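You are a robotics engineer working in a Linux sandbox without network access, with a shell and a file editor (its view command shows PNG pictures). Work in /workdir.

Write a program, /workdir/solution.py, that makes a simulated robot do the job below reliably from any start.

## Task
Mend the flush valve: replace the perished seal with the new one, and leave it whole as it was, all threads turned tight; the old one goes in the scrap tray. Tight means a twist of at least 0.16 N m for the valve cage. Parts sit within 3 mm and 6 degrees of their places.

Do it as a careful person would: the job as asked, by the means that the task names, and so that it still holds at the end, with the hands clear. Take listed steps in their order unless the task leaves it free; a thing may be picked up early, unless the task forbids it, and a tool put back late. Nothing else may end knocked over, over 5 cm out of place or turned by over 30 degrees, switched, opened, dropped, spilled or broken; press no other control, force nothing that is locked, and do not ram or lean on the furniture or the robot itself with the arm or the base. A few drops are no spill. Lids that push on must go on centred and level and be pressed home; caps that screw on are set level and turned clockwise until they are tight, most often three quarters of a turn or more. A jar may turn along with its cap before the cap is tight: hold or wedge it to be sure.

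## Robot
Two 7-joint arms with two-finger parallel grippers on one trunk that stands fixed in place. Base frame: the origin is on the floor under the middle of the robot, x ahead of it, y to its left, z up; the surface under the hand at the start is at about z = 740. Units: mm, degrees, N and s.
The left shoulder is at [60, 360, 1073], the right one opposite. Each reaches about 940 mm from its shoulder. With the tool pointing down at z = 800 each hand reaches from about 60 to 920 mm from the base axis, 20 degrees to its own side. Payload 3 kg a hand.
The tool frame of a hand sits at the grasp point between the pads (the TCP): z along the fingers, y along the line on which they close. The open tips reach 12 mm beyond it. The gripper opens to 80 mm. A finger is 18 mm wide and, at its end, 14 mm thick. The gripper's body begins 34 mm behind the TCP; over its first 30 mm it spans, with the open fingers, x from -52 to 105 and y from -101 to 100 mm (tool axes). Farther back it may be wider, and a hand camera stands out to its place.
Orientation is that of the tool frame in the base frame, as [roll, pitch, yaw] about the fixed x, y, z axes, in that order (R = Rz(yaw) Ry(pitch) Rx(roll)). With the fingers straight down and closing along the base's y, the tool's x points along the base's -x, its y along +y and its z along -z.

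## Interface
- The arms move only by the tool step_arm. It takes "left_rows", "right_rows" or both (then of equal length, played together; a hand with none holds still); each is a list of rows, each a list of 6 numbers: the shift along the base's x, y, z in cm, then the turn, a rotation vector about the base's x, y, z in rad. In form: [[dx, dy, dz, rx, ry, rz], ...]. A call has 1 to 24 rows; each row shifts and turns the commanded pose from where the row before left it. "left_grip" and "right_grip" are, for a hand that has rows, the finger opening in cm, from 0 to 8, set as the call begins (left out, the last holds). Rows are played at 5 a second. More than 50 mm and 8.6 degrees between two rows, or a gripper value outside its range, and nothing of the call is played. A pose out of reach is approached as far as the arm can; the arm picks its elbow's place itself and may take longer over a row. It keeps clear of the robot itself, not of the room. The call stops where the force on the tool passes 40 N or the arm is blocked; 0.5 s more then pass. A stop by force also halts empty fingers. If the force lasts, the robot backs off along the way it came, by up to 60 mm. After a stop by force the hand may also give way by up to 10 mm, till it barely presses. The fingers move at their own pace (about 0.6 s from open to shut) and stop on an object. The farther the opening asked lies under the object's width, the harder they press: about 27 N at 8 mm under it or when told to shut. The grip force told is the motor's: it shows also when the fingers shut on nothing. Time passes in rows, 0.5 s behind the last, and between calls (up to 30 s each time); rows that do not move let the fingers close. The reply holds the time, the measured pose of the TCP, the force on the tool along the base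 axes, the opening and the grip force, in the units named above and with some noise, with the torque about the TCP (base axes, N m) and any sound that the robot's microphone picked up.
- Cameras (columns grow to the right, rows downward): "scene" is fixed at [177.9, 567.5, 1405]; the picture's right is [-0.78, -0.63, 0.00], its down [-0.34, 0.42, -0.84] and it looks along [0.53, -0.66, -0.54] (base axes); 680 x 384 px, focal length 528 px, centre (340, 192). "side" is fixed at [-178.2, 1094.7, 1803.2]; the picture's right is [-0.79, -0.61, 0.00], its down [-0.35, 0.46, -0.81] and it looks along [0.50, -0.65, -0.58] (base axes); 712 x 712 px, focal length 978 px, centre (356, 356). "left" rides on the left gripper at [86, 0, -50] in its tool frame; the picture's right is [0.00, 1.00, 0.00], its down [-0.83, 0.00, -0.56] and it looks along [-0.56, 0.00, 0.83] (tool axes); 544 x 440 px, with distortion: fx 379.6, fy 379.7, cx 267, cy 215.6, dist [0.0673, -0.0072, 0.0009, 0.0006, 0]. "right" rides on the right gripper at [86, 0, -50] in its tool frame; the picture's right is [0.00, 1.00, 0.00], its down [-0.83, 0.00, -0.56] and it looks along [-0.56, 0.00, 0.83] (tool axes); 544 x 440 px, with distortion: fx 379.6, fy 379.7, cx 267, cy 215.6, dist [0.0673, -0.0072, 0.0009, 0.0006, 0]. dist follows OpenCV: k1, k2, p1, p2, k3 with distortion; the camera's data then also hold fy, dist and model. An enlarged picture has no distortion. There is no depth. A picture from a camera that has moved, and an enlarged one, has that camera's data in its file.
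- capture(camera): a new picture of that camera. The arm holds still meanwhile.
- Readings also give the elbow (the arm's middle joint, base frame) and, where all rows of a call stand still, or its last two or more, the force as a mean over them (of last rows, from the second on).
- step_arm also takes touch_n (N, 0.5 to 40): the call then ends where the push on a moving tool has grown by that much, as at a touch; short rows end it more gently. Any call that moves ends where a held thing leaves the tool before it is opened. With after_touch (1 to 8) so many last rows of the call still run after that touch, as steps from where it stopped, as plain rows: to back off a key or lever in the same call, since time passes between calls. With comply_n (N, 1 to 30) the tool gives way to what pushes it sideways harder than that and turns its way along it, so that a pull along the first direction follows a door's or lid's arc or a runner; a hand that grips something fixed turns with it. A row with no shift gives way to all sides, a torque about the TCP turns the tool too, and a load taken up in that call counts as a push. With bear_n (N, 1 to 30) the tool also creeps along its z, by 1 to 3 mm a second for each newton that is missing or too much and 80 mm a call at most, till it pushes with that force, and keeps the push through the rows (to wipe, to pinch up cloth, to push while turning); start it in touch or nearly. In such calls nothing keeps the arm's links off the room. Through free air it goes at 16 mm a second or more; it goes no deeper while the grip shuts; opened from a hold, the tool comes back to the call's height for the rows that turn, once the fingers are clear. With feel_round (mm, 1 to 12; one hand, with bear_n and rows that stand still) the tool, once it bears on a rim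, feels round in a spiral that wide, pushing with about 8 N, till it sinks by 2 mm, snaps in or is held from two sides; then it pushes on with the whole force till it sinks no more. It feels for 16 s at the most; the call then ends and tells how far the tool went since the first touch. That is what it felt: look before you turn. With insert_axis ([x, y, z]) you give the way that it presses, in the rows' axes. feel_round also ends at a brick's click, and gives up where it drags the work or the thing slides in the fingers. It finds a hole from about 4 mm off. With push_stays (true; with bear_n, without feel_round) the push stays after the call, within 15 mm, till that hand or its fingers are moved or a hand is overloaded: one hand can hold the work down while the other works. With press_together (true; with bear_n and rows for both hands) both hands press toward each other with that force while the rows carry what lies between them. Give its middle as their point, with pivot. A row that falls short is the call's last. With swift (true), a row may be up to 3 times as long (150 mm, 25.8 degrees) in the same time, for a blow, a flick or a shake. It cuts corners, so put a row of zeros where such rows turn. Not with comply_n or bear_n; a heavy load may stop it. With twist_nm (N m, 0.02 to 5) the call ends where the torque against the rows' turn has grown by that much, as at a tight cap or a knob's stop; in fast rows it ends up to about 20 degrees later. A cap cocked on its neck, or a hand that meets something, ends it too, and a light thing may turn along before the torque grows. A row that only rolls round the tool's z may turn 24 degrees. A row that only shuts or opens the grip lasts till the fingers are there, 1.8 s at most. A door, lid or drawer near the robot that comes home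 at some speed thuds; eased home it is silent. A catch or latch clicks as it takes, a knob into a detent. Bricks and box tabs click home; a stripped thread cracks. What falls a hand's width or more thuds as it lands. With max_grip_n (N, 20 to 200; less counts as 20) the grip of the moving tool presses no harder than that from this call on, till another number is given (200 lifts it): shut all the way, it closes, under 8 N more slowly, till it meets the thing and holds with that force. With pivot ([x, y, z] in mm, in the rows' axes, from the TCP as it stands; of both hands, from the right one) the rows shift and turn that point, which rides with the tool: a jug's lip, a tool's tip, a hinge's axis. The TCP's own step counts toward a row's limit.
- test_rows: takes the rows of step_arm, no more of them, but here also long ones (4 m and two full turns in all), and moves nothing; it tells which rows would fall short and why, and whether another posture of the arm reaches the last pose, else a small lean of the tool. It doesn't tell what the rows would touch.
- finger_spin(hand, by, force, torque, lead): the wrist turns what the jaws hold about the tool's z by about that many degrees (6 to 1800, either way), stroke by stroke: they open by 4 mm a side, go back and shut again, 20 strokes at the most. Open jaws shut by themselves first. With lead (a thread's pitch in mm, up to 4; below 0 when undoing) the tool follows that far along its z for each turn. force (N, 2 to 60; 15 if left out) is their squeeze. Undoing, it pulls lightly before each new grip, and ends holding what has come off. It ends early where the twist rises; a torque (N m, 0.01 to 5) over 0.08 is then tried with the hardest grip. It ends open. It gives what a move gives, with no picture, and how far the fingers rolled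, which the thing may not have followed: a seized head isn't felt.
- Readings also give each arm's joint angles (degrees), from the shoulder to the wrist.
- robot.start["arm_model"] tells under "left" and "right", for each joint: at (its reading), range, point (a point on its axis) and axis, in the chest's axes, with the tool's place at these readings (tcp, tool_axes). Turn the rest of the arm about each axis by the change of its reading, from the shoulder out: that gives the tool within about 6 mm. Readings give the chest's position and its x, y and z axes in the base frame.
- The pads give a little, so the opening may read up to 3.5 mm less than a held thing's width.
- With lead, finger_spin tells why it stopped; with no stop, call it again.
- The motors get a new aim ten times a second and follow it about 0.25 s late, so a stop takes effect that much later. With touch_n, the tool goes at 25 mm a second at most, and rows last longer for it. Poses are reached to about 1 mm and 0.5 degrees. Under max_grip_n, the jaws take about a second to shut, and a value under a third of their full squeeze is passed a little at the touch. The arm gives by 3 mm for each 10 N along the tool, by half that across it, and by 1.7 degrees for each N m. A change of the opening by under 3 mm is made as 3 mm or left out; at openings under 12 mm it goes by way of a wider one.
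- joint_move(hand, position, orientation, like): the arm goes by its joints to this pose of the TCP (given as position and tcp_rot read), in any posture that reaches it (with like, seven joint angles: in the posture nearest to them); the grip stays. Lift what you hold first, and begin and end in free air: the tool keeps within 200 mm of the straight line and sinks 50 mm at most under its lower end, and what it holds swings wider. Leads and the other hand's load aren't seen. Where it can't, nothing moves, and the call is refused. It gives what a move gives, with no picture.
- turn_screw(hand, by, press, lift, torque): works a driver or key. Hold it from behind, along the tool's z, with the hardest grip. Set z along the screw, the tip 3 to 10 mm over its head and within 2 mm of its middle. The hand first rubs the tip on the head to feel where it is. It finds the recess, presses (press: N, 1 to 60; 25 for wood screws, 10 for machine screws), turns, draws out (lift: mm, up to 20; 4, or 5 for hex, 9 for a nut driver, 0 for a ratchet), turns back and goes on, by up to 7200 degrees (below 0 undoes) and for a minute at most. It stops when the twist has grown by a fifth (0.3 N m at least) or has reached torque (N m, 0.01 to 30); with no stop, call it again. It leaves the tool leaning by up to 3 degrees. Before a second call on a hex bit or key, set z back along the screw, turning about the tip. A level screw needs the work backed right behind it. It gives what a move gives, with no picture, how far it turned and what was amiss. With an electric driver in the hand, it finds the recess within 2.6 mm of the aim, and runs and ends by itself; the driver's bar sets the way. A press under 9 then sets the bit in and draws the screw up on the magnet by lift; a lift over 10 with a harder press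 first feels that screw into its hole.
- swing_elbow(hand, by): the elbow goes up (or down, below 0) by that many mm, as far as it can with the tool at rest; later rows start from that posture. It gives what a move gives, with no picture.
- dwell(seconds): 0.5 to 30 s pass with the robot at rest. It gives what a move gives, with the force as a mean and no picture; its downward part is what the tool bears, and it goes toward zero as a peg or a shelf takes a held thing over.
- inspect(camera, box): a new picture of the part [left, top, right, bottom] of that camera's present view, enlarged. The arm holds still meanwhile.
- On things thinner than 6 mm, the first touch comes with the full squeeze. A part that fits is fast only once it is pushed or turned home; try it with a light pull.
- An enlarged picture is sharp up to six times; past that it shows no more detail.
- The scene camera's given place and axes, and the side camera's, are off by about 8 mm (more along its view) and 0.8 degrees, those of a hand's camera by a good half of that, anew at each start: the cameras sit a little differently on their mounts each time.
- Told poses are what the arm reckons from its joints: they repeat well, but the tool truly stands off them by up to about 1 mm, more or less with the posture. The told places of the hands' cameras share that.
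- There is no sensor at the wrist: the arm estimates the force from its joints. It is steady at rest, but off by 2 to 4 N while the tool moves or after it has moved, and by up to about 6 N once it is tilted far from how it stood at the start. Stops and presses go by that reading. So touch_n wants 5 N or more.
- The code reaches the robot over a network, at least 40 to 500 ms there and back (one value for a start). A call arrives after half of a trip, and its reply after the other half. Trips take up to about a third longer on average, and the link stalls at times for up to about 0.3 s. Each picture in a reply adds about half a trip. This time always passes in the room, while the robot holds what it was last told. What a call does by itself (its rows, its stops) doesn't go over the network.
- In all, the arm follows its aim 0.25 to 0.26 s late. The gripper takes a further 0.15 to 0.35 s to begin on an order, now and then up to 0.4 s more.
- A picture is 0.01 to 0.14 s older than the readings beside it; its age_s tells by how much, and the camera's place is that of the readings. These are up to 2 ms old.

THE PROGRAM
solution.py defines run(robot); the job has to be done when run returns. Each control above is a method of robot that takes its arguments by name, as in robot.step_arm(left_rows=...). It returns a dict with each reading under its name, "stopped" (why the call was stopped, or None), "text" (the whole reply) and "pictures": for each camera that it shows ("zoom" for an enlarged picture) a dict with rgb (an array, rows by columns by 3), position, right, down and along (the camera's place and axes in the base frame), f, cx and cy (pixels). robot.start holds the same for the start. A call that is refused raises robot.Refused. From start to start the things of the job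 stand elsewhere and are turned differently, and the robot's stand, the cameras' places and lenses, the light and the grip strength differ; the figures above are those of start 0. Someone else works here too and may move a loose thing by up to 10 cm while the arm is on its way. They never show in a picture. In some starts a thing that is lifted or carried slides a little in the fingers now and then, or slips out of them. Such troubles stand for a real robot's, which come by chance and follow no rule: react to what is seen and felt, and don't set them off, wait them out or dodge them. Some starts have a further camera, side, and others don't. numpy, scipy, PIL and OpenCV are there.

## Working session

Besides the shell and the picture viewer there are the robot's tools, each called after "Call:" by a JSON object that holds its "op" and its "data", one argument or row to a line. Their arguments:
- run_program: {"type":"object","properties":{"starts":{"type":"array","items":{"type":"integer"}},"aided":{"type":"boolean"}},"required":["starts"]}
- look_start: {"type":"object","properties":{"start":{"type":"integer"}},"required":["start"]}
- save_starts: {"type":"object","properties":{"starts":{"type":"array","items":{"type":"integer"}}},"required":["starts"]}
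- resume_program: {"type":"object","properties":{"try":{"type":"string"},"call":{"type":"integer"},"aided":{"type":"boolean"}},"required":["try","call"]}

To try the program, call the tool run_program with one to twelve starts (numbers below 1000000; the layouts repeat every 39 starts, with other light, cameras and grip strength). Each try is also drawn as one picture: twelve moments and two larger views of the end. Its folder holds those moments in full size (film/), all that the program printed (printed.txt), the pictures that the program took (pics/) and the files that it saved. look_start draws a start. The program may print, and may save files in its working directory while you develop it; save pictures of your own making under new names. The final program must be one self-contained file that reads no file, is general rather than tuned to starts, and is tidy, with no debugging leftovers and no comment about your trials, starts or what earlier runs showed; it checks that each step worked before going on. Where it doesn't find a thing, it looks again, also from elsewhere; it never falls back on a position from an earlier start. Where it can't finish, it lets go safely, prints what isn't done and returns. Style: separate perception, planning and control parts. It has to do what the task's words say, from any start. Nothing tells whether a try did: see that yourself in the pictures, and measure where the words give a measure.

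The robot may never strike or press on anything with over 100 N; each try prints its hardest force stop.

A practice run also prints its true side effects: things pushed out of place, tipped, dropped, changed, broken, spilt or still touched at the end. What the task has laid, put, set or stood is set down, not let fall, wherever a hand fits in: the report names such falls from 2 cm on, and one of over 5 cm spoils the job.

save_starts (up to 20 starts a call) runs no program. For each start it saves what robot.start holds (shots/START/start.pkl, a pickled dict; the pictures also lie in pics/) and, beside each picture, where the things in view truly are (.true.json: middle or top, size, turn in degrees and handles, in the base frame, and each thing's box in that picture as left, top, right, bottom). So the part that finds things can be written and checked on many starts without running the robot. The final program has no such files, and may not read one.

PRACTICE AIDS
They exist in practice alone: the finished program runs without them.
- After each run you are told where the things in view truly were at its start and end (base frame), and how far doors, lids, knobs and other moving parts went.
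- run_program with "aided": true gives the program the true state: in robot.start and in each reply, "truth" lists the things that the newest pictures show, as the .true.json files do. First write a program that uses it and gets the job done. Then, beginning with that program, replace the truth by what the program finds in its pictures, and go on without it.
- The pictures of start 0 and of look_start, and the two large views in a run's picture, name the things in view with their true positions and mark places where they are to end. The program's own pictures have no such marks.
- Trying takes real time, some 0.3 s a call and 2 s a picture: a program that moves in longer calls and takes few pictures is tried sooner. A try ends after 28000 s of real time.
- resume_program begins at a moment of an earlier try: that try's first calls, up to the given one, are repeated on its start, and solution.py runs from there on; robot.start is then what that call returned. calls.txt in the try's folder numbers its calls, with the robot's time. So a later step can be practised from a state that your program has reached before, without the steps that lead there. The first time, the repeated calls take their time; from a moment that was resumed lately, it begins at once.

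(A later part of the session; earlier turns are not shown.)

View /tmp/m0.png

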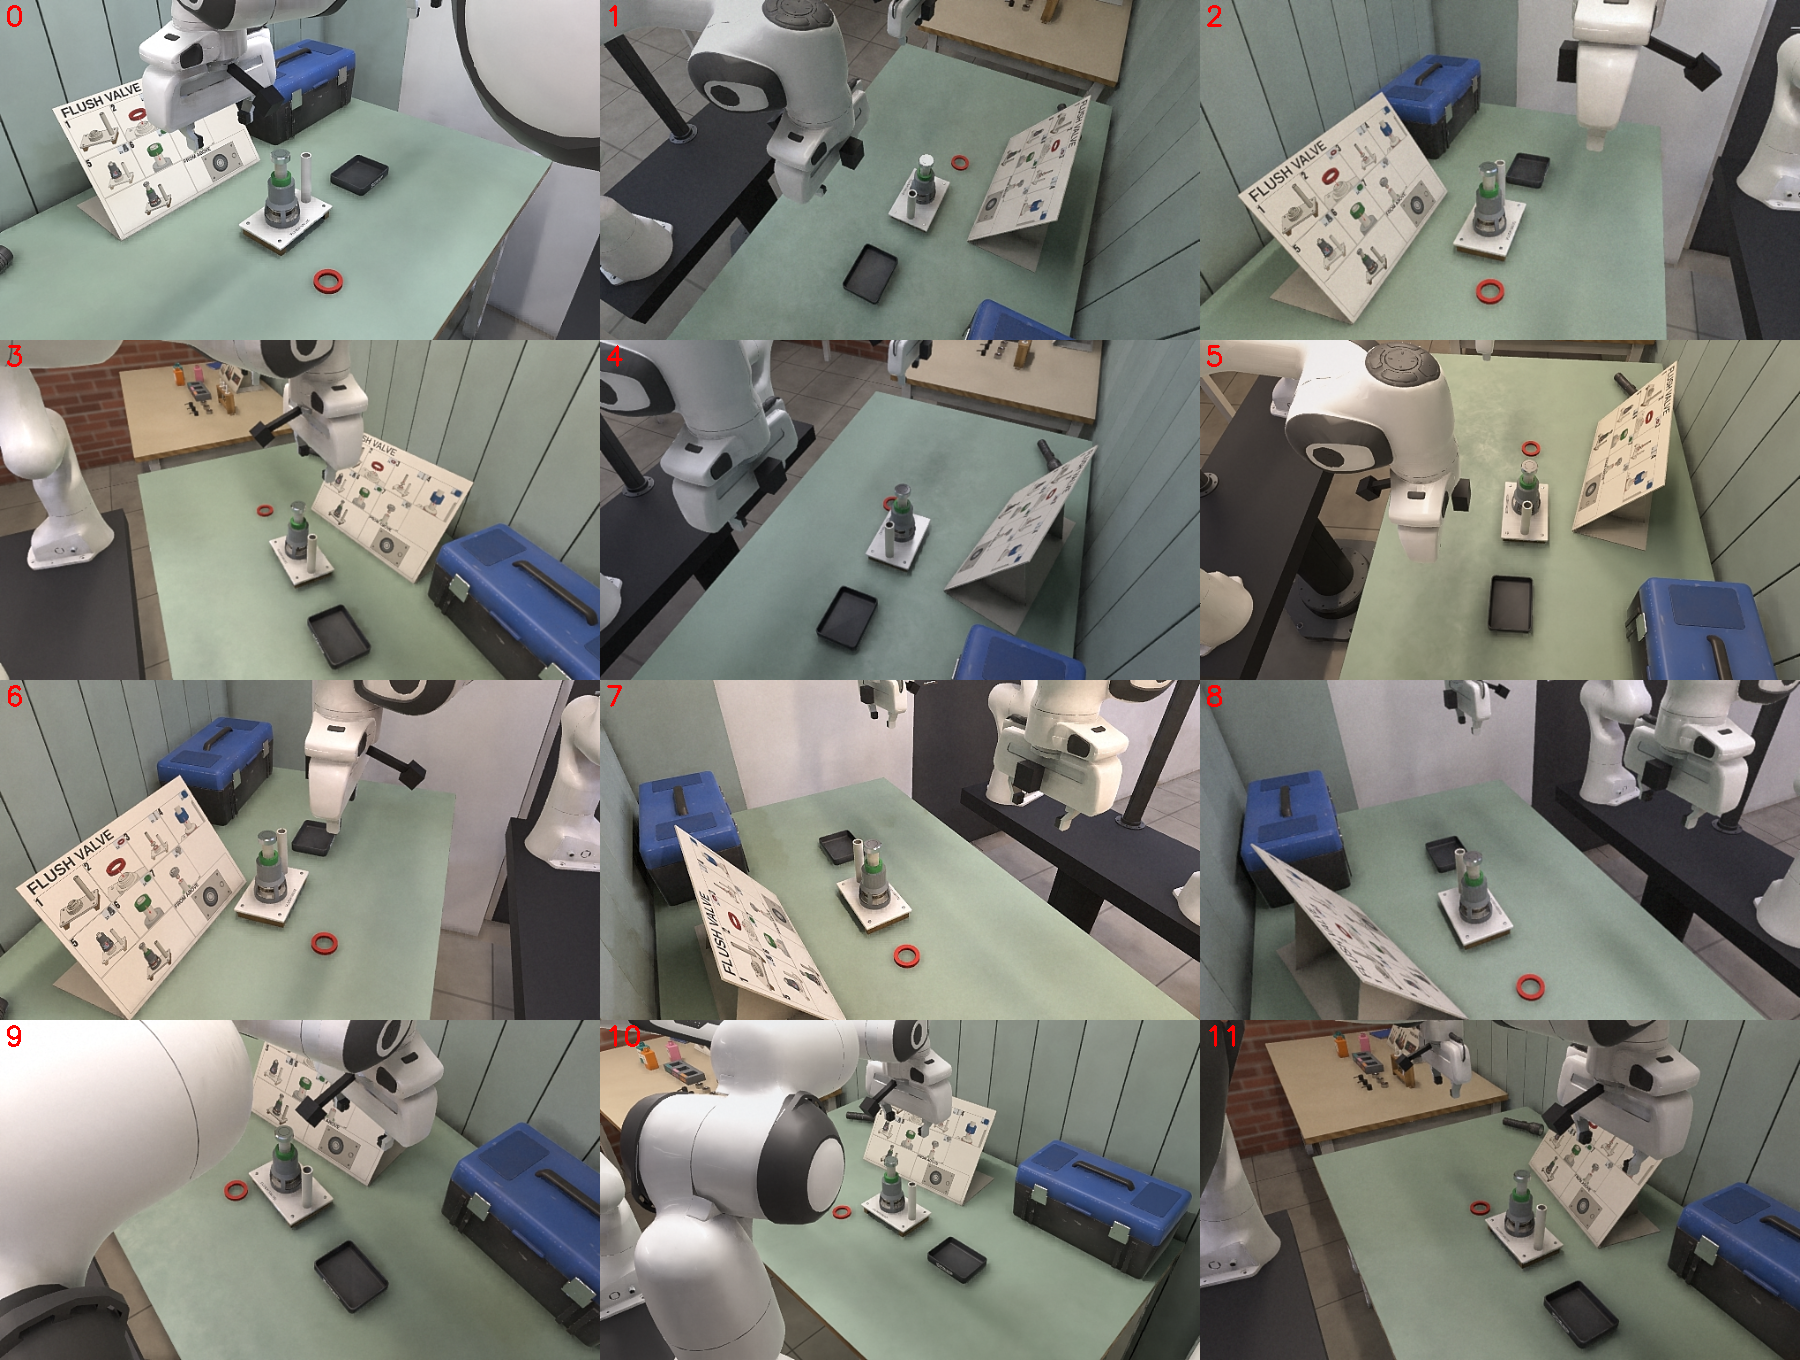

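```bash
cd /workdir; cat > list.py <<'E'
import json,glob,pickle
import numpy as np
for s in range(39):
    th={}
    for f in glob.glob(f'shots/{s}/pics/*.true.json'):
        for t in json.load(open(f))['things']: th[t['name']]=t
    d=pickle.load(open(f'shots/{s}/start.pkl','rb'))
    c=np.array(th['valve cage']['centre'])
    g=lambda n:(np.array(th[n].get('centre',th[n].get('top')))-c)[:2] if n in th else None
    print(s, len(d['pictures']), c, th['valve cage']['yaw'],'seal',g('new seal'),'tray',g('scrap tray'),'leaf',g('leaflet'), th.get('leaflet',{}).get('yaw'),[n for n in th if n not in('flush button','lift tube','new seal','perished seal','scrap tray','stop ring','valve cage')], d['left_position'], d['right_position'])
E
python3 list.py
cat > solution.py <<'E'
import numpy as np, cv2
from scipy.spatial.transform import Rotation as Ro
def pose(r,h):
    return np.array(r[h+'_position']), Ro.from_euler('xyz',r[h+'_tcp_rot'],degrees=True)
def go(robot,r,h,p,R,grip=None):
    p0,R0=pose(r,h)
    dp=np.array(p)-p0; rv=(R*R0.inv()).as_rotvec()
    n=int(max(np.linalg.norm(dp)/40,np.degrees(np.linalg.norm(rv))/8,1))+1
    row=list(dp/10/n)+list(rv/n)
    while n>0:
        k=min(n,24); n-=k
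        kw={h+'_rows':[row]*k}
        if grip is not None: kw[h+'_grip']=grip
        r=robot.step_arm(**kw)
    print(r['text'])
    return r
def camR(along,up=(0,0,1)):
    # tool rotation for camera looking along 'along', with picture-down toward 'up'
    a=np.array(along,float); a/=np.linalg.norm(a)
    d=np.array(up,float); d-=a*(d@a); d/=np.linalg.norm(d)
    rt=np.cross(d,a)
    C=np.array([rt,d,a]).T
    T=np.array([[0,1,0],[-0.8273,0,-0.5618],[-0.5618,0,0.8273]]).T
    return Ro.from_matrix(C@T.T)
def view(robot,r,h,target,along,dist):
    R=camR(along); a=np.array(along,float); a/=np.linalg.norm(a)
    c=np.array(target)-a*dist
    p=c-R.apply([86,0,-50])
    return go(robot,r,h,p,R)
def run(robot):
    r=robot.start
    v=np.array([710,-20,0.])
    r=view(robot,r,'left',[930,40,880],[0.7,0,-0.7],380)
    robot.capture(camera='left')
    for b in ([60,80,200,200],[170,80,310,200],[280,80,420,200],[380,80,520,200],[60,180,200,300],[170,180,310,300],[280,180,420,300],[380,180,520,300]):
        robot.inspect(camera='left',box=b)
    r=view(robot,r,'left',[710,-20,850],[0.85,0,-0.5],260)
    robot.capture(camera='left')
    robot.inspect(camera='left',box=[150,60,390,340])
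E
```

```text
0 4 [710. -20. 819.] -90.0 seal [-172.   66.] tray [ -25. -270.] leaf None None [] [629.2, 190.2, 1105.2] [557.9, -261.0, 1194.0]
1 4 [660. 130. 819.] -90.0 seal [ 57. 175.] tray [ -25. -270.] leaf None None [] [505.5, 351.0, 1129.0] [581.6, -123.2, 1166.8]
2 4 [710.  30. 819.] -90.0 seal [-52. 155.] tray [ -25. -270.] leaf None None [] [493.9, 251.9, 1183.2] [546.0, -233.0, 1149.4]
3 4 [610.  30. 819.] -90.0 seal [-10. 245.] tray [ -25. -270.] leaf None None [] [603.9, 342.8, 1170.7] [555.1, -152.9, 1168.3]
4 4 [660. 130. 819.] -90.0 seal [-71. 106.] tray [ -25. -270.] leaf None None [] [571.1, 389.8, 1089.5] [547.6, -185.8, 1155.5]
5 4 [760. -20. 819.] -90.0 seal [  9. 224.] tray [ -25. -270.] leaf None None [] [646.7, 222.2, 1085.8] [612.8, -293.0, 1123.4]
6 4 [710.  80. 819.] -90.0 seal [-155.   86.] tray [ -25. -270.] leaf None None [] [517.1, 235.7, 1125.4] [552.5, -202.0, 1162.0]
7 4 [760. -70. 819.] -90.0 seal [ 10. 167.] tray [ -25. -270.] leaf None None [] [590.7, 198.4, 1101.7] [581.9, -348.6, 1105.6]
8 4 [710.  30. 819.] -90.0 seal [-26. 213.] tray [ -25. -270.] leaf None None [] [450.1, 254.0, 1098.5] [595.8, -254.2, 1106.7]
9 4 [610.  80. 819.] -90.0 seal [-103.   64.] tray [ -25. -270.] leaf None None [] [519.1, 321.2, 1163.8] [600.9, -149.1, 1145.8]
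10 4 [710.  80. 819.] -90.0 seal [-107.  110.] tray [ -25. -270.] leaf None None [] [512.4, 326.6, 1096.5] [554.2, -134.4, 1188.7]
11 4 [660.  80. 819.] -90.0 seal [-32. 150.] tray [ -25. -270.] leaf None None [] [568.6, 274.1, 1094.6] [591.4, -220.5, 1164.1]
12 4 [810. 130. 819.] -90.0 seal [  8. 176.] tray [ -25. -270.] leaf None None [] [535.9, 387.3, 1115.1] [631.3, -162.6, 1160.0]
13 4 [760.  80. 819.] -90.0 seal [-152.  -57.] tray [ -25. -270.] leaf None None [] [637.5, 235.9, 1100.0] [604.1, -197.7, 1137.7]
14 4 [660. 130. 819.] -90.0 seal [ 21. 173.] tray [ -25. -270.] leaf None None [] [485.9, 369.5, 1168.1] [665.1, -142.2, 1192.4]
15 4 [760.  30. 819.] -90.0 seal [-15. 194.] tray [ -25. -270.] leaf None None [] [491.5, 184.5, 1095.7] [597.3, -265.1, 1149.4]
16 4 [660.  30. 819.] -90.0 seal [-75. 228.] tray [ -25. -270.] leaf None None [] [511.8, 288.7, 1104.7] [483.0, -208.8, 1191.3]
17 4 [760.  30. 819.] -90.0 seal [-128.  275.] tray [ -25. -270.] leaf None None [] [562.4, 284.6, 1191.2] [567.5, -262.6, 1143.5]
18 4 [660.  30. 819.] -90.0 seal [-173.  -30.] tray [ -25. -270.] leaf [206.  13.] -74.0 ['leaflet'] [587.6, 161.0, 1094.6] [617.4, -242.7, 1177.8]
19 4 [610.  80. 819.] -90.0 seal [-10. 212.] tray [ -25. -270.] leaf [309. 103.] -93.0 ['leaflet'] [614.2, 309.5, 1121.1] [592.2, -164.5, 1141.9]
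20 4 [760.  80. 819.] -90.0 seal [  2. 207.] tray [ -25. -270.] leaf None None [] [488.1, 261.7, 1098.1] [571.8, -160.9, 1105.3]
21 4 [660. 130. 819.] -90.0 seal [90.  1.] tray [ -25. -270.] leaf None None [] [590.8, 343.1, 1158.4] [572.0, -178.3, 1083.5]
22 4 [610.  80. 819.] -90.0 seal [ 17. 256.] tray [ -25. -270.] leaf [302. 157.] -84.0 ['leaflet'] [587.2, 315.7, 1108.4] [545.2, -174.6, 1112.0]
23 4 [610. -20. 819.] -90.0 seal [133. -69.] tray [ -25. -270.] leaf None None [] [540.1, 129.5, 1116.8] [461.2, -303.6, 1127.4]
24 4 [610. -20. 819.] -90.0 seal [ 52. 146.] tray [ -25. -270.] leaf None None [] [619.5, 158.4, 1178.7] [478.7, -240.5, 1181.4]
25 4 [660. -20. 819.] -90.0 seal [ 34. 216.] tray [ -25. -270.] leaf [252.  65.] -106.0 ['leaflet'] [662.6, 198.3, 1161.3] [541.2, -235.1, 1128.9]
26 4 [660.  80. 819.] -90.0 seal [125. 179.] tray [ -25. -270.] leaf None None [] [551.7, 316.0, 1134.7] [599.4, -147.3, 1086.1]
27 4 [710.  80. 819.] -90.0 seal [-200.   99.] tray [ -25. -270.] leaf None None [] [464.6, 245.3, 1164.0] [592.5, -235.6, 1127.8]
28 4 [760.  80. 819.] -90.0 seal [-41. 165.] tray [ -25. -270.] leaf None None [] [548.0, 328.5, 1180.8] [607.1, -173.5, 1095.2]
29 4 [760. -20. 819.] -90.0 seal [ 87. 120.] tray [ -25. -270.] leaf None None [] [626.8, 220.1, 1160.2] [531.1, -229.0, 1163.8]
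30 4 [810. 130. 819.] -90.0 seal [-25. 160.] tray [ -25. -270.] leaf None None [] [490.2, 229.1, 1133.0] [499.5, -155.3, 1122.8]
31 4 [610. -20. 819.] -90.0 seal [ 56. 140.] tray [ -25. -270.] leaf None None [] [627.6, 274.4, 1179.1] [476.0, -265.8, 1149.5]
32 4 [660.  30. 819.] -90.0 seal [  2. 165.] tray [ -25. -270.] leaf None None [] [554.4, 282.1, 1086.8] [605.9, -191.0, 1186.0]
33 4 [660. -70. 819.] -90.0 seal [-94. 250.] tray [ -25. -270.] leaf None None [] [534.4, 126.7, 1178.2] [579.6, -354.6, 1118.6]
34 4 [760.  30. 819.] -90.0 seal [-162.    6.] tray [ -25. -270.] leaf None None [] [522.2, 234.1, 1178.5] [489.2, -226.8, 1091.2]
35 4 [710. -20. 819.] -90.0 seal [ 42. 201.] tray [ -25. -270.] leaf None None [] [626.5, 251.2, 1087.5] [505.4, -189.2, 1181.5]
36 4 [710.  80. 819.] -90.0 seal [-84. 144.] tray [ -25. -270.] leaf None None [] [459.1, 279.4, 1173.9] [577.1, -203.0, 1135.8]
37 4 [760.  80. 819.] -90.0 seal [-42. 162.] tray [ -25. -270.] leaf None None [] [468.5, 258.5, 1156.9] [551.7, -127.4, 1133.4]
38 4 [660.  80. 819.] -90.0 seal [-14. 191.] tray [ -25. -270.] leaf [256. 120.] -78.0 ['leaflet'] [609.3, 314.2, 1089.4] [514.2, -106.7, 1167.9]
```

Call:
{"op": "run_program", "data": {
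  "starts": [0],
  "aided": true
}}

```text
start 0: the program ran to its end; ended at 5 s after 13 calls; force stops 0; side effects: none; picture: runs/003_start0/film.png
truly, at the start (base frame, mm): new seal middle [538.0, 46.0, 744.0], turned 26.0 degrees; lift tube middle [710.0, -20.0, 856.0], turned -90.0 degrees; stop ring middle [710.0, -20.0, 874.0], turned -90.0 degrees; flush button middle [710.0, -20.0, 916.0], turned -90.0 degrees; valve cage middle [710.0, -20.0, 819.0], turned -90.0 degrees; perished seal middle [710.0, -20.0, 800.0], turned -90.0 degrees; scrap tray top [685.0, -290.0, 744.0], turned -90.0 degrees
truly, at the end (base frame, mm): new seal middle [538.0, 46.0, 744.0], turned 26.0 degrees; lift tube middle [710.0, -20.0, 856.0], turned -90.0 degrees; stop ring middle [710.0, -20.0, 874.0], turned -90.0 degrees; flush button middle [710.0, -20.0, 916.0], turned -90.0 degrees; valve cage middle [710.0, -20.0, 819.0], turned -90.0 degrees; perished seal middle [710.0, -20.0, 800.0], turned -90.0 degrees; scrap tray top [685.0, -290.0, 744.0], turned -90.0 degrees; scrap tray middle [685.0, -290.0, 752.0], turned -90.0 degrees
time: 1.6
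left_position: [754.9, 40.6, 1115.5]
left_tcp_rot: [179.9, 10.7, -179.9]
left_force: [-0.6, 0.0, 0.0]
left_moment: [0.15, 0.16, -0.08]
left_width: 80.0
left_grasp_force: 0.1
left_joint angles: [21.5, 36.0, 6.8, 62.8, -9.3, 72.1, 28.9]
left_elbow: [291.0, 259.1, 1281.1]
right_position: [557.6, -260.8, 1194.1]
right_tcp_rot: [-179.9, 0.1, -180.0]
right_force: [-0.6, -1.1, 1.1]
right_moment: [0.15, -0.05, 0.1]
right_width: 80.0
right_grasp_force: 0.0
right_joint angles: [5.6, -10.0, 5.2, 111.8, 0.8, 78.1, 10.5]
right_elbow: [85.1, -350.0, 1398.0]
left joints allow a turn about the tool's z of: [250.0, -100.0]
chest position: [-0.2, 0.2, 1073.1]
chest axes: [[1.0, 0.0, 0.0002], [0.0, 1.0, -0.0002], [-0.0002, 0.0002, 1.0]]
time: 4.8
left_position: [585.4, -19.7, 973.4]
left_tcp_rot: [-179.9, 25.5, 179.7]
left_force: [1.8, 1.2, -0.3]
left_moment: [-0.07, 0.27, -0.14]
left_width: 80.0
left_grasp_force: 0.0
left_joint angles: [35.1, 16.5, 1.9, 117.8, -33.3, 28.8, 63.6]
left_elbow: [197.1, 260.8, 1353.0]
right_position: [557.8, -260.7, 1194.0]
right_tcp_rot: [-179.9, 0.1, -180.0]
right_force: [-0.9, -2.8, 1.0]
right_moment: [0.4, -0.15, 0.1]
right_width: 80.0
right_grasp_force: 0.0
right_joint angles: [5.6, -10.0, 5.2, 111.8, 0.9, 78.1, 10.5]
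right_elbow: [85.1, -350.0, 1398.0]
left joints allow a turn about the tool's z of: [280.0, -60.0]
chest position: [-0.0, 0.2, 1073.1]
chest axes: [[1.0, 0.0, 0.0], [0.0, 1.0, -0.0002], [0.0, 0.0002, 1.0]]
```

```bash
cd /workdir; ls runs/003_start0 runs/003_start0/pics; cat runs/003_start0/calls.txt
```

```text
runs/003_start0:
calls.txt
film
film.png
pics
printed.txt
solution.py

runs/003_start0/pics:
000_left.json
000_left.png
000_right.json
000_right.png
000_scene.json
000_scene.png
000_side.json
000_side.png
002_left.json
002_left.png
003_zoom.json
003_zoom.png
004_zoom.json
004_zoom.png
005_zoom.json
005_zoom.png
006_zoom.json
006_zoom.png
007_zoom.json
007_zoom.png
008_zoom.json
008_zoom.png
009_zoom.json
009_zoom.png
010_zoom.json
010_zoom.png
012_left.json
012_left.png
013_zoom.json
013_zoom.png
1 1.6 s step_arm
2 1.7 s capture
3 1.9 s inspect
4 2.0 s inspect
5 2.2 s inspect
6 2.3 s inspect
7 2.5 s inspect
8 2.6 s inspect
9 2.8 s inspect
10 2.9 s inspect
11 4.8 s step_arm
12 4.8 s capture
13 5.0 s inspect
```

View /workdir/runs/003_start0/pics/002_left.png

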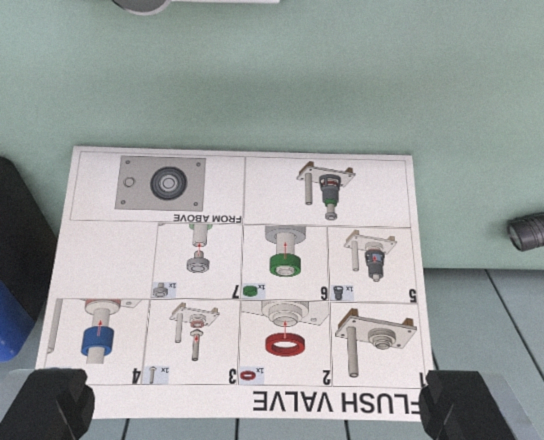

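View /workdir/runs/003_start0/pics/013_zoom.png

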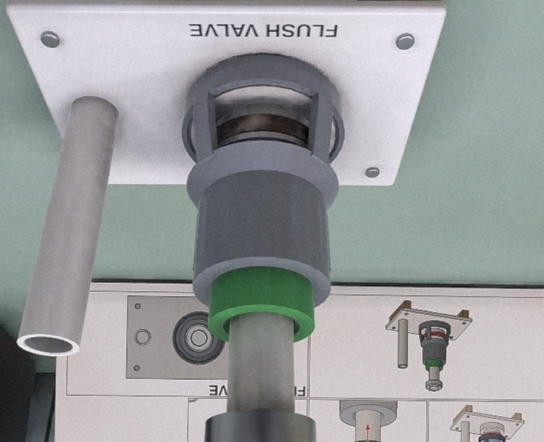

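```bash
cd /workdir; python3 -c "
import cv2,numpy as np
ims=[cv2.imread(f'runs/003_start0/pics/{i:03d}_zoom.png') for i in range(3,11)]
print([i.shape for i in ims])
ims=[cv2.resize(i,(490,420)) for i in ims]
m=np.vstack([np.hstack(ims[:4]),np.hstack(ims[4:])])
cv2.imwrite('/tmp/a.png',m[::-1,::-1])
"; cat runs/003_start0/pics/013_zoom.json
```

```text
[(442, 544, 3), (442, 544, 3), (442, 544, 3), (442, 544, 3), (442, 544, 3), (442, 544, 3), (442, 544, 3), (442, 544, 3)]
{"position": [485.6, -19.2, 981.3], "right": [0.0059, 1.0, -0.0013], "down": [0.5063, -0.0018, 0.8624], "along": [0.8624, -0.0058, -0.5063], "f": 604.2, "cx": 267.3, "cy": 245.1, "age_s": 0.033}
```

View /tmp/a.png

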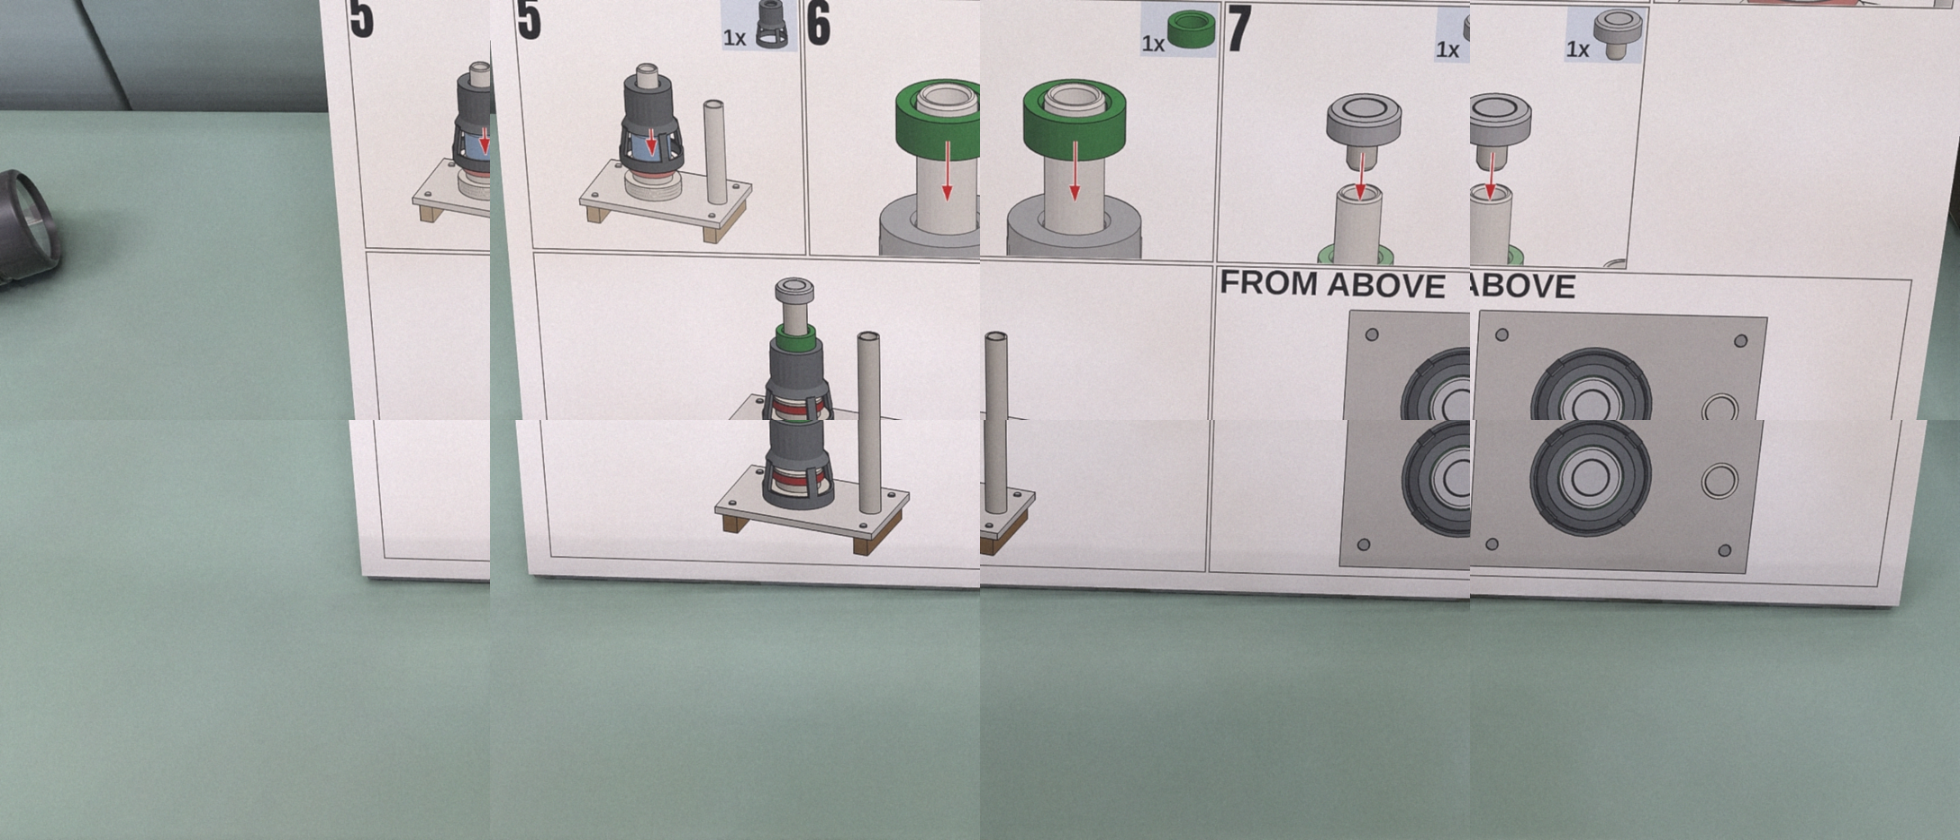

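```bash
cd /workdir; python3 - <<'E'
s=open('solution.py').read()
s=s[:s.index('def run')]
open('lib0.py','w').write(s)
s+='''def run(robot):
    r=robot.start
    r=view(robot,r,'left',[940,40,920],[0.75,0,-0.66],330)
    robot.capture(camera='left')
    for y in (200,290):
      for x in (20,140,260,380):
        robot.inspect(camera='left',box=[x,y,x+140,y+115])
    r=view(robot,r,'left',[710,-20,850],[0.9,0,-0.3],300)
    r=view(robot,r,'left',[710,-20,850],[0.6,-0.8,-0.1],260)
    robot.capture(camera='left')
    robot.inspect(camera='left',box=[170,60,370,220])
    robot.inspect(camera='left',box=[170,200,370,360])
    robot.inspect(camera='left',box=[210,110,330,200])
'''
open('solution.py','w').write(s)
E
```

```text
(no output)
```

Call:
{"op": "run_program", "data": {
  "starts": [0],
  "aided": true
}}

```text
start 0: the program ran to its end; ended at 9 s after 16 calls; force stops 0; side effects: none; picture: runs/004_start0/film.png
truly, at the start (base frame, mm): new seal middle [538.0, 46.0, 744.0], turned 26.0 degrees; lift tube middle [710.0, -20.0, 856.0], turned -90.0 degrees; stop ring middle [710.0, -20.0, 874.0], turned -90.0 degrees; flush button middle [710.0, -20.0, 916.0], turned -90.0 degrees; valve cage middle [710.0, -20.0, 819.0], turned -90.0 degrees; perished seal middle [710.0, -20.0, 800.0], turned -90.0 degrees; scrap tray top [685.0, -290.0, 744.0], turned -90.0 degrees
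truly, at the end (base frame, mm): new seal middle [538.0, 46.0, 744.0], turned 26.0 degrees; lift tube middle [710.0, -20.0, 856.0], turned -90.0 degrees; float middle [710.0, -20.0, 828.0], turned -90.0 degrees; stop ring middle [710.0, -20.0, 874.0], turned -90.0 degrees; flush button middle [710.0, -20.0, 916.0], turned -90.0 degrees; valve cage middle [710.0, -20.0, 819.0], turned -90.0 degrees; perished seal middle [710.0, -20.0, 800.0], turned -90.0 degrees; scrap tray top [685.0, -290.0, 744.0], turned -90.0 degrees; leaflet middle [1039.0, 16.0, 873.0], turned -91.0 degrees; scrap tray middle [685.0, -290.0, 752.0], turned -90.0 degrees
time: 2.0
left_position: [788.7, 39.8, 1110.0]
left_tcp_rot: [179.8, 14.1, 179.9]
left_force: [-0.6, 0.1, 1.2]
left_moment: [0.14, 0.15, -0.1]
left_width: 80.0
left_grasp_force: 0.1
left_joint angles: [22.0, 42.3, 5.6, 53.9, -10.6, 71.4, 27.9]
left_elbow: [311.0, 250.1, 1251.1]
right_position: [558.1, -261.5, 1193.9]
right_tcp_rot: [-179.9, 0.1, -180.0]
right_force: [0.5, -2.1, 1.0]
right_moment: [0.22, 0.02, 0.03]
right_width: 80.0
right_grasp_force: 0.0
right_joint angles: [5.5, -10.0, 5.2, 111.8, 0.8, 78.1, 10.5]
right_elbow: [85.1, -350.0, 1398.0]
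left joints allow a turn about the tool's z of: [240.0, -100.0]
chest position: [0.2, -0.2, 1073.1]
chest axes: [[1.0, -0.0002, -0.0001], [0.0002, 1.0, 0.0001], [0.0001, -0.0001, 1.0]]
time: 5.5
left_position: [523.5, -19.8, 958.4]
left_tcp_rot: [-179.8, 37.9, -179.8]
left_force: [-0.3, 3.1, -0.2]
left_moment: [-0.25, 0.09, -0.31]
left_width: 80.0
left_grasp_force: 0.0
left_joint angles: [45.5, 11.0, -5.6, 128.4, -66.9, 24.3, 99.1]
left_elbow: [164.1, 264.8, 1368.0]
right_position: [558.1, -260.8, 1193.9]
right_tcp_rot: [-179.9, 0.1, -180.0]
right_force: [-0.9, -1.7, 0.9]
right_moment: [0.21, -0.2, 0.06]
right_width: 80.0
right_grasp_force: 0.0
right_joint angles: [5.6, -10.0, 5.2, 111.8, 0.9, 78.1, 10.5]
right_elbow: [85.1, -350.0, 1398.0]
left joints allow a turn about the tool's z of: [310.0, -20.0]
chest position: [0.1, 0.1, 1073.1]
chest axes: [[1.0, 0.0001, -0.0001], [-0.0001, 1.0, -0.0001], [0.0001, 0.0001, 1.0]]
time: 8.2
left_position: [611.0, 112.9, 909.9]
left_tcp_rot: [-179.7, 50.1, 126.7]
left_force: [0.4, 2.9, 0.6]
left_moment: [-0.16, 0.23, -0.27]
left_width: 80.0
left_grasp_force: 0.1
left_joint angles: [-38.5, 47.6, 56.2, 110.3, -157.3, -7.4, 100.4]
left_elbow: [309.1, 471.2, 1251.8]
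right_position: [558.1, -260.5, 1193.9]
right_tcp_rot: [-179.9, 0.1, -179.9]
right_force: [0.3, -1.6, -0.3]
right_moment: [0.26, -0.05, 0.08]
right_width: 80.0
right_grasp_force: 0.0
right_joint angles: [5.6, -10.0, 5.2, 111.8, 0.9, 78.1, 10.5]
right_elbow: [85.1, -350.0, 1398.0]
left joints allow a turn about the tool's z of: [310.0, -100.0]
chest position: [0.1, 0.2, 1073.1]
chest axes: [[1.0, 0.0002, -0.0001], [-0.0002, 1.0, -0.0002], [0.0001, 0.0002, 1.0]]
```

```bash
cd /workdir; python3 -c "
import cv2,numpy as np
ims=[cv2.imread(f'runs/004_start0/pics/{i:03d}_zoom.png') for i in range(3,11)]
ims=[cv2.resize(i,(490,420)) for i in ims]
m=np.vstack([np.hstack(ims[:4]),np.hstack(ims[4:])])
cv2.imwrite('/tmp/a.png',m[::-1,::-1])
ims=[cv2.imread(f'runs/004_start0/pics/{i}.png') for i in ['013_left','014_zoom','015_zoom','016_zoom']]
ims=[cv2.resize(i,(816,660))[::-1,::-1] for i in ims]
m=np.vstack([np.hstack(ims[:2]),np.hstack(ims[2:])])
cv2.imwrite('/tmp/b.png',m)
"
```

```text
[ WARN:0@0.214] global loadsave.cpp:275 findDecoder imread_('runs/004_start0/pics/013_left.png'): can't open/read file: check file path/integrity
[ WARN:0@0.214] global loadsave.cpp:275 findDecoder imread_('runs/004_start0/pics/014_zoom.png'): can't open/read file: check file path/integrity
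Traceback (most recent call last):
  File "<string>", line 8, in <module>
    ims=[cv2.resize(i,(816,660))[::-1,::-1] for i in ims]
         ~~~~~~~~~~^^^^^^^^^^^^^
cv2.error: OpenCV(4.12.0) /io/opencv/modules/imgproc/src/resize.cpp:4208: error: (-215:Assertion failed) !ssize.empty() in function 'resize'
```

View /tmp/a.png

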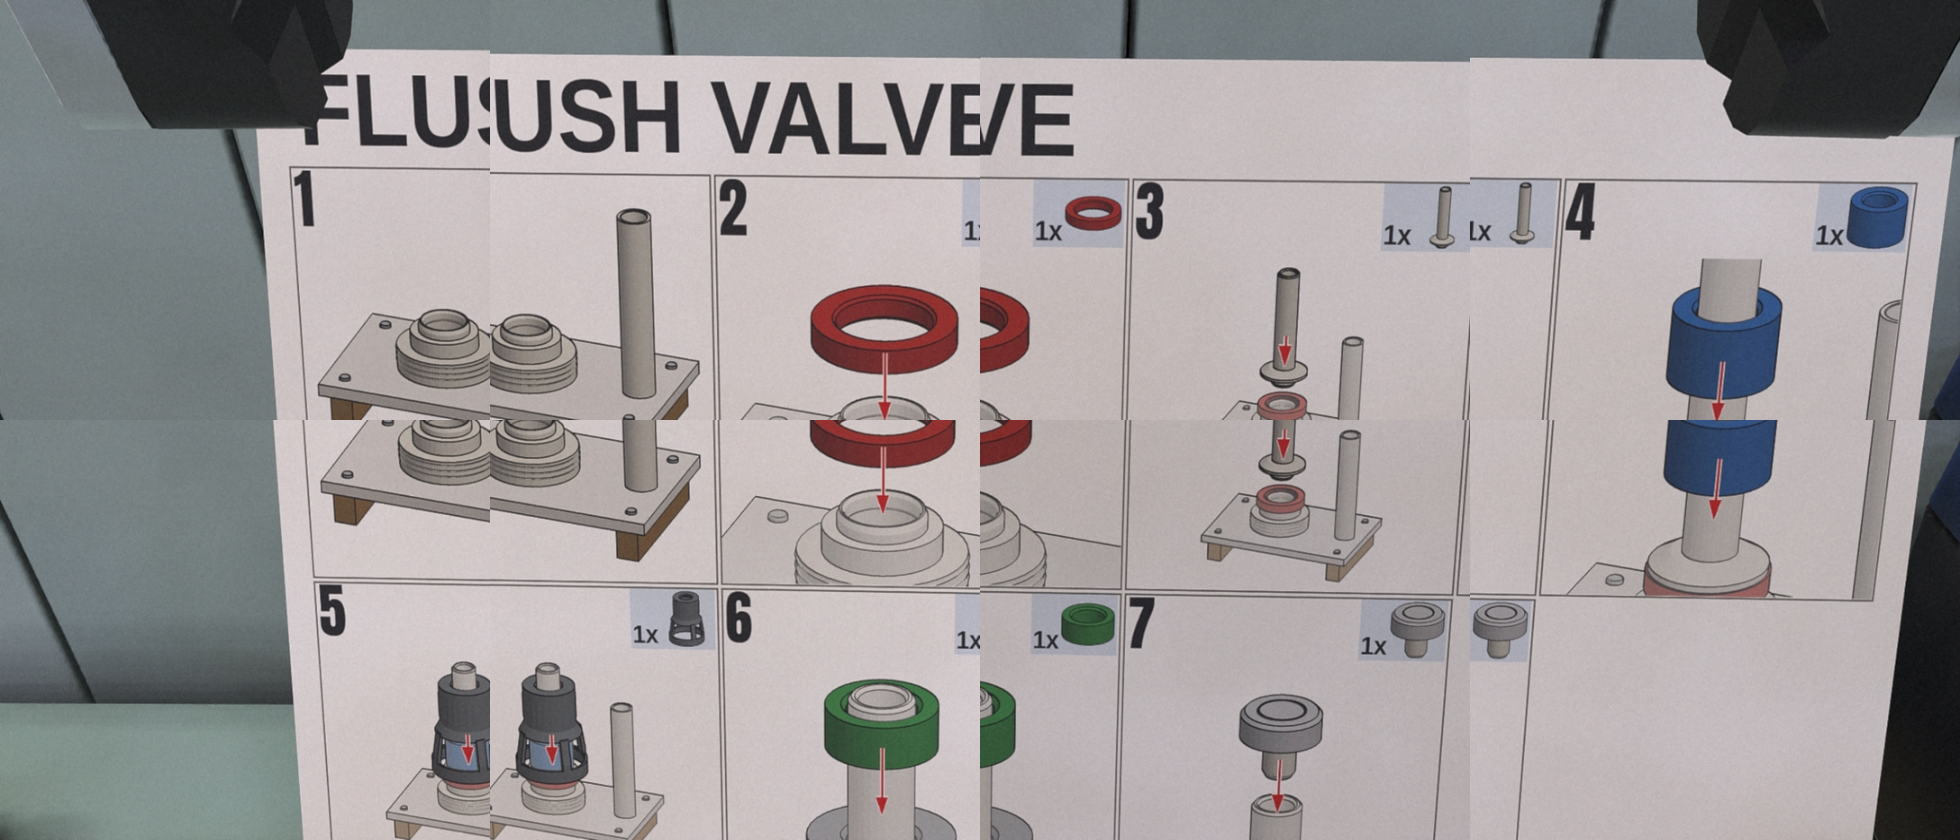

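View /tmp/b.png

```text
The path /tmp/b.png does not exist. Please provide a valid path.
```

```bash
cd /workdir; ls runs/004_start0/pics/; python3 -c "
import cv2,numpy as np,glob
fs=sorted(glob.glob('runs/004_start0/pics/*.png'))[-4:]
print(fs)
ims=[cv2.imread(f) for f in fs]
ims=[cv2.resize(i,(816,660))[::-1,::-1] for i in ims]
m=np.vstack([np.hstack(ims[:2]),np.hstack(ims[2:])])
cv2.imwrite('/tmp/b.png',m)
"; cat runs/004_start0/calls.txt
```

```text
000_left.json
000_left.png
000_right.json
000_right.png
000_scene.json
000_scene.png
000_side.json
000_side.png
002_left.json
002_left.png
003_zoom.json
003_zoom.png
004_zoom.json
004_zoom.png
005_zoom.json
005_zoom.png
006_zoom.json
006_zoom.png
007_zoom.json
007_zoom.png
008_zoom.json
008_zoom.png
009_zoom.json
009_zoom.png
010_zoom.json
010_zoom.png
014_left.json
014_left.png
015_zoom.json
015_zoom.png
016_zoom.json
016_zoom.png
017_zoom.json
017_zoom.png
['runs/004_start0/pics/014_left.png', 'runs/004_start0/pics/015_zoom.png', 'runs/004_start0/pics/016_zoom.png', 'runs/004_start0/pics/017_zoom.png']
1 2.0 s step_arm
2 2.1 s capture
3 2.2 s inspect
4 2.4 s inspect
5 2.5 s inspect
6 2.6 s inspect
7 2.8 s inspect
8 2.9 s inspect
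9 3.1 s inspect
10 3.2 s inspect
11 5.5 s step_arm
12 8.2 s step_arm
13 8.3 s capture
14 8.5 s inspect
15 8.6 s inspect
16 8.8 s inspect
```

View /tmp/b.png

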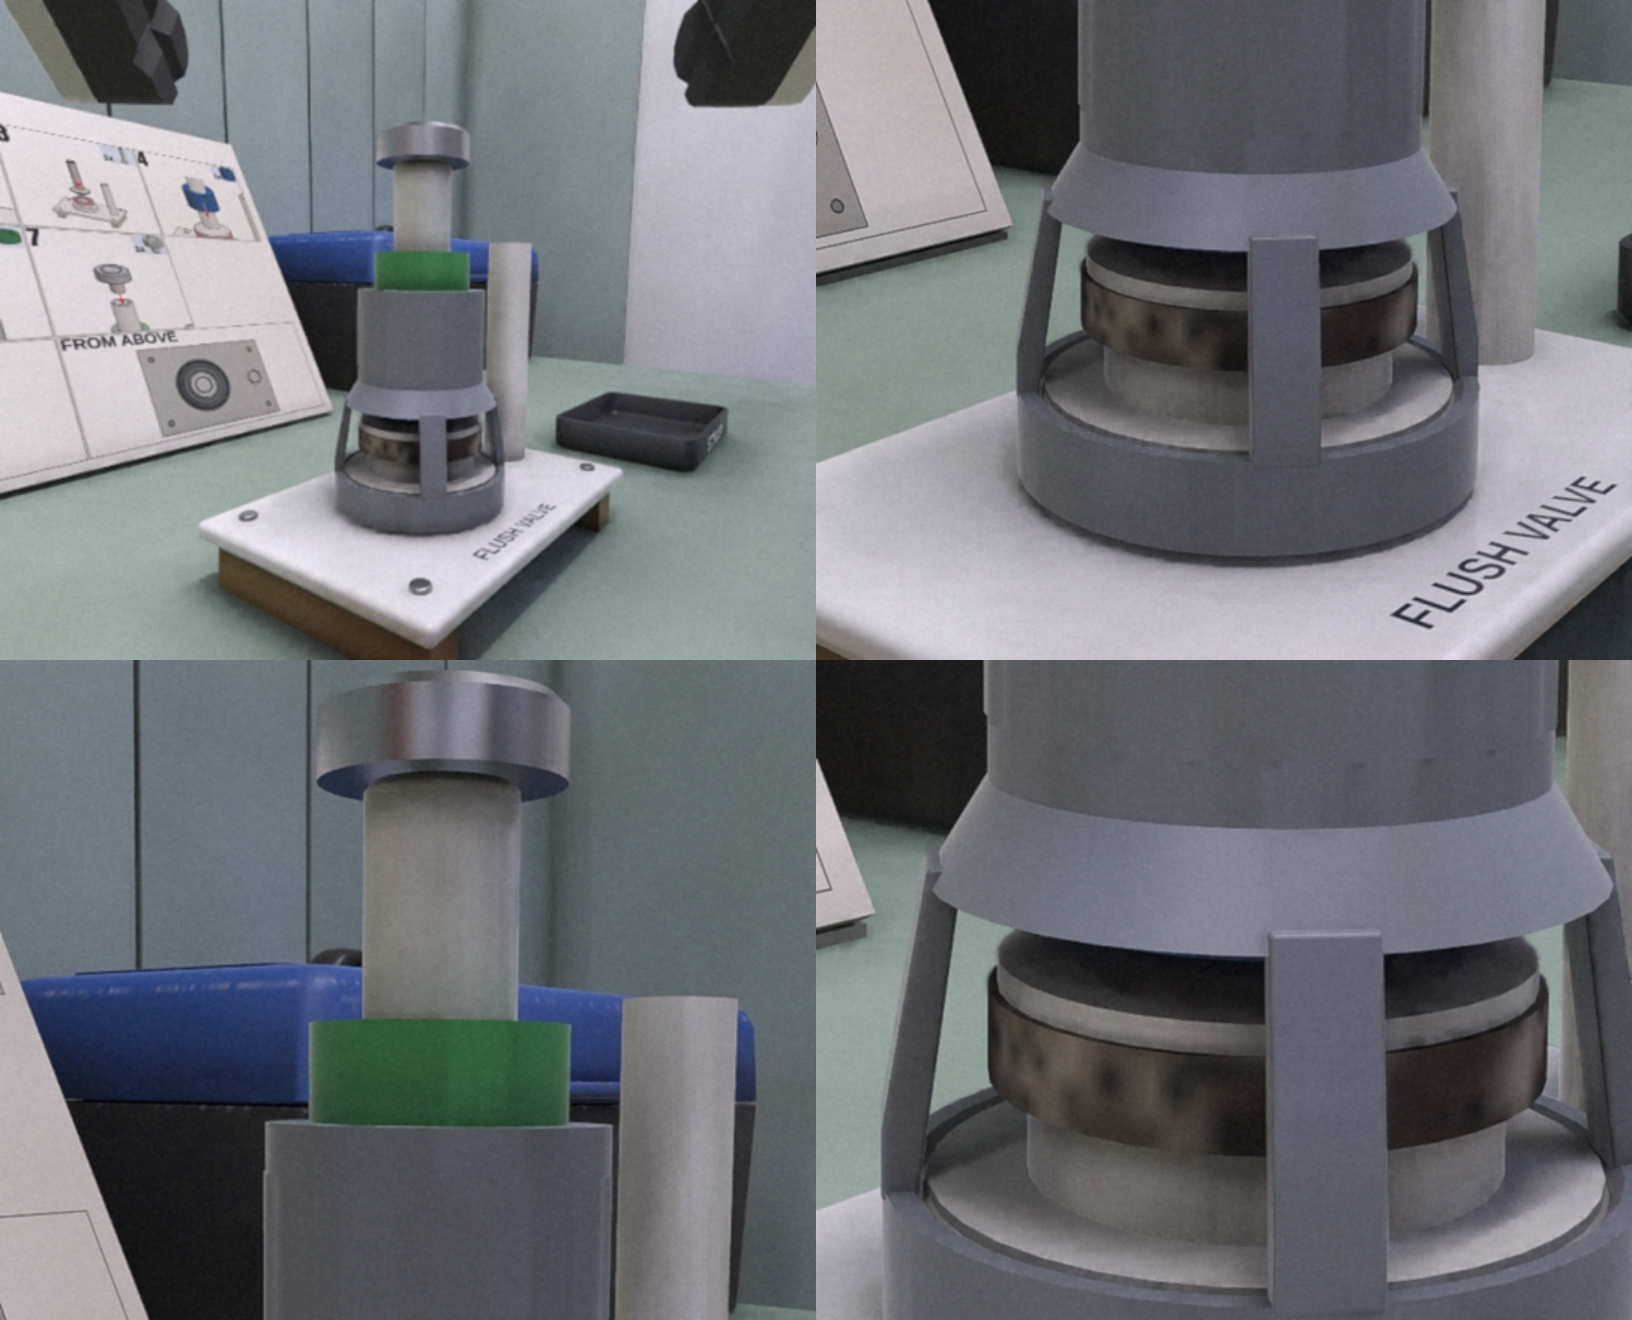

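```bash
cd /workdir; cat > lib0.py <<'E'
import numpy as np, cv2, pickle
from scipy.spatial.transform import Rotation as Ro
np.set_printoptions(precision=2,suppress=True,linewidth=200)
class B:
    def __init__(s,robot):
        s.robot=robot; s.r=robot.start; s.n=0
    def pose(s,h):
        return np.array(s.r[h+'_position']), Ro.from_euler('xyz',s.r[h+'_tcp_rot'],degrees=True)
    def rep(s,h,tag=''):
        r=s.r
        extra=[l for l in r['text'].split('\n') if not l.startswith(('left','right','chest','time'))]
        print(f"[{s.n}] {tag} t={r['time']} {h[0]} p={r[h+'_position']} rot={r[h+'_tcp_rot']} F={r[h+'_force']} M={r[h+'_moment']} w={r[h+'_width']} g={r[h+'_grasp_force']} st={r['stopped']} {' | '.join(extra)[:300]}")
    def step(s,h,rows,grip=None,tag='',quiet=False,**kw):
        kw[h+'_rows']=[[float(x) for x in r] for r in rows]
        if grip is not None: kw[h+'_grip']=grip/10
        s.r=s.robot.step_arm(**kw); s.n+=1
        if not quiet: s.rep(h,tag)
        return s.r
    def go(s,h,p,R=None,grip=None,v=40,w=8,tag='',**kw):
        p0,R0=s.pose(h)
        if R is None: R=R0
        dp=np.array(p)-p0; rv=(R*R0.inv()).as_rotvec()
        n=int(max(np.linalg.norm(dp)/v,np.degrees(np.linalg.norm(rv))/w))+1
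        row=list(dp/10/n)+list(rv/n)
        while n>0:
            k=min(n,24); n-=k
            s.step(h,[row]*k,grip,tag,quiet=n>0,**kw)
            if s.r['stopped']: break
        return s.r
    def rel(s,h,d,rv=(0,0,0),n=1,**kw):
        return s.step(h,[list(np.array(d)/10/n)+list(np.radians(rv)/n)]*n,**kw)
    def grip(s,h,w,**kw):
        return s.step(h,[[0]*6],w,**kw)
    def call(s,name,h=None,**kw):
        r=getattr(s.robot,name)(**kw); s.n+=1
        if 'left_position' in r: s.r=r
        if h: s.rep(h,name)
        return r
    def cap(s,cam,names=None):
        r=s.call('capture',camera=cam)
        s.truth(r,names)
        return r
    def truth(s,r,names=None):
        t=r.get('truth')
        if t:
            if isinstance(t,dict): t=t.get('things',t)
            print('   truth:','; '.join(f"{x['name']} {x.get('centre')} y{x.get('yaw')} t{x.get('tilt')}" for x in t if x['name'] not in('scrap tray','leaflet')))
    def joints(s,h): print('   joints',h,s.r[h+'_joint angles'],'elbow',s.r[h+'_elbow'])
    def view(s,h,target,along,dist,up=(0,0,1)):
        R=camR(along,up); a=np.array(along,float); a/=np.linalg.norm(a)
        return s.go(h,np.array(target)-a*dist-R.apply([86,0,-50]),R)
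def camR(along,up=(0,0,1)):
    a=np.array(along,float); a/=np.linalg.norm(a)
    d=np.array(up,float); d-=a*(d@a); d/=np.linalg.norm(d)
    C=np.array([np.cross(d,a),d,a]).T
    T=np.array([[0,1,0],[-0.8273,0,-0.5618],[-0.5618,0,0.8273]]).T
    return Ro.from_matrix(C@T.T)
def toolR(yaw,tilt=0,flip=False):
    """tilt from straight down toward the heading yaw; flip: camera on the far/top side"""
    R=Ro.from_euler('z',yaw,degrees=True)*Ro.from_euler('y',-tilt,degrees=True)*Ro.from_euler('y',180,degrees=True)
    return R*Ro.from_euler('z',180,degrees=True) if flip else R
E
cat > mk.sh <<'E'
#!/bin/bash
cat lib0.py - > solution.py
E
chmod +x mk.sh; ./mk.sh <<'E'
def run(robot):
    b=B(robot); V=np.array([710,-20,0.])
    b.go('left',[600,300,1050],toolR(0))
    b.go('right',V+[0,0,980],toolR(0))
    b.view('left',V+[0,0,1020],[0.15,-1,-0.1],330)
    b.cap('left'); b.call('inspect',camera='left',box=[120,80,420,320])
    b.view('left',V+[0,0,900],[0.15,-1,-0.15],300)
    b.go('right',V+[0,0,928],toolR(0),grip=60,v=15)
    b.cap('left')
    b.grip('right',0,max_grip_n=30)
    b.call('dwell','right',seconds=1)
    for i in range(6):
        b.rel('right',[0,0,3 if i<3 else 10],n=2)
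        b.cap('left')
E
```

```text
(no output)
```

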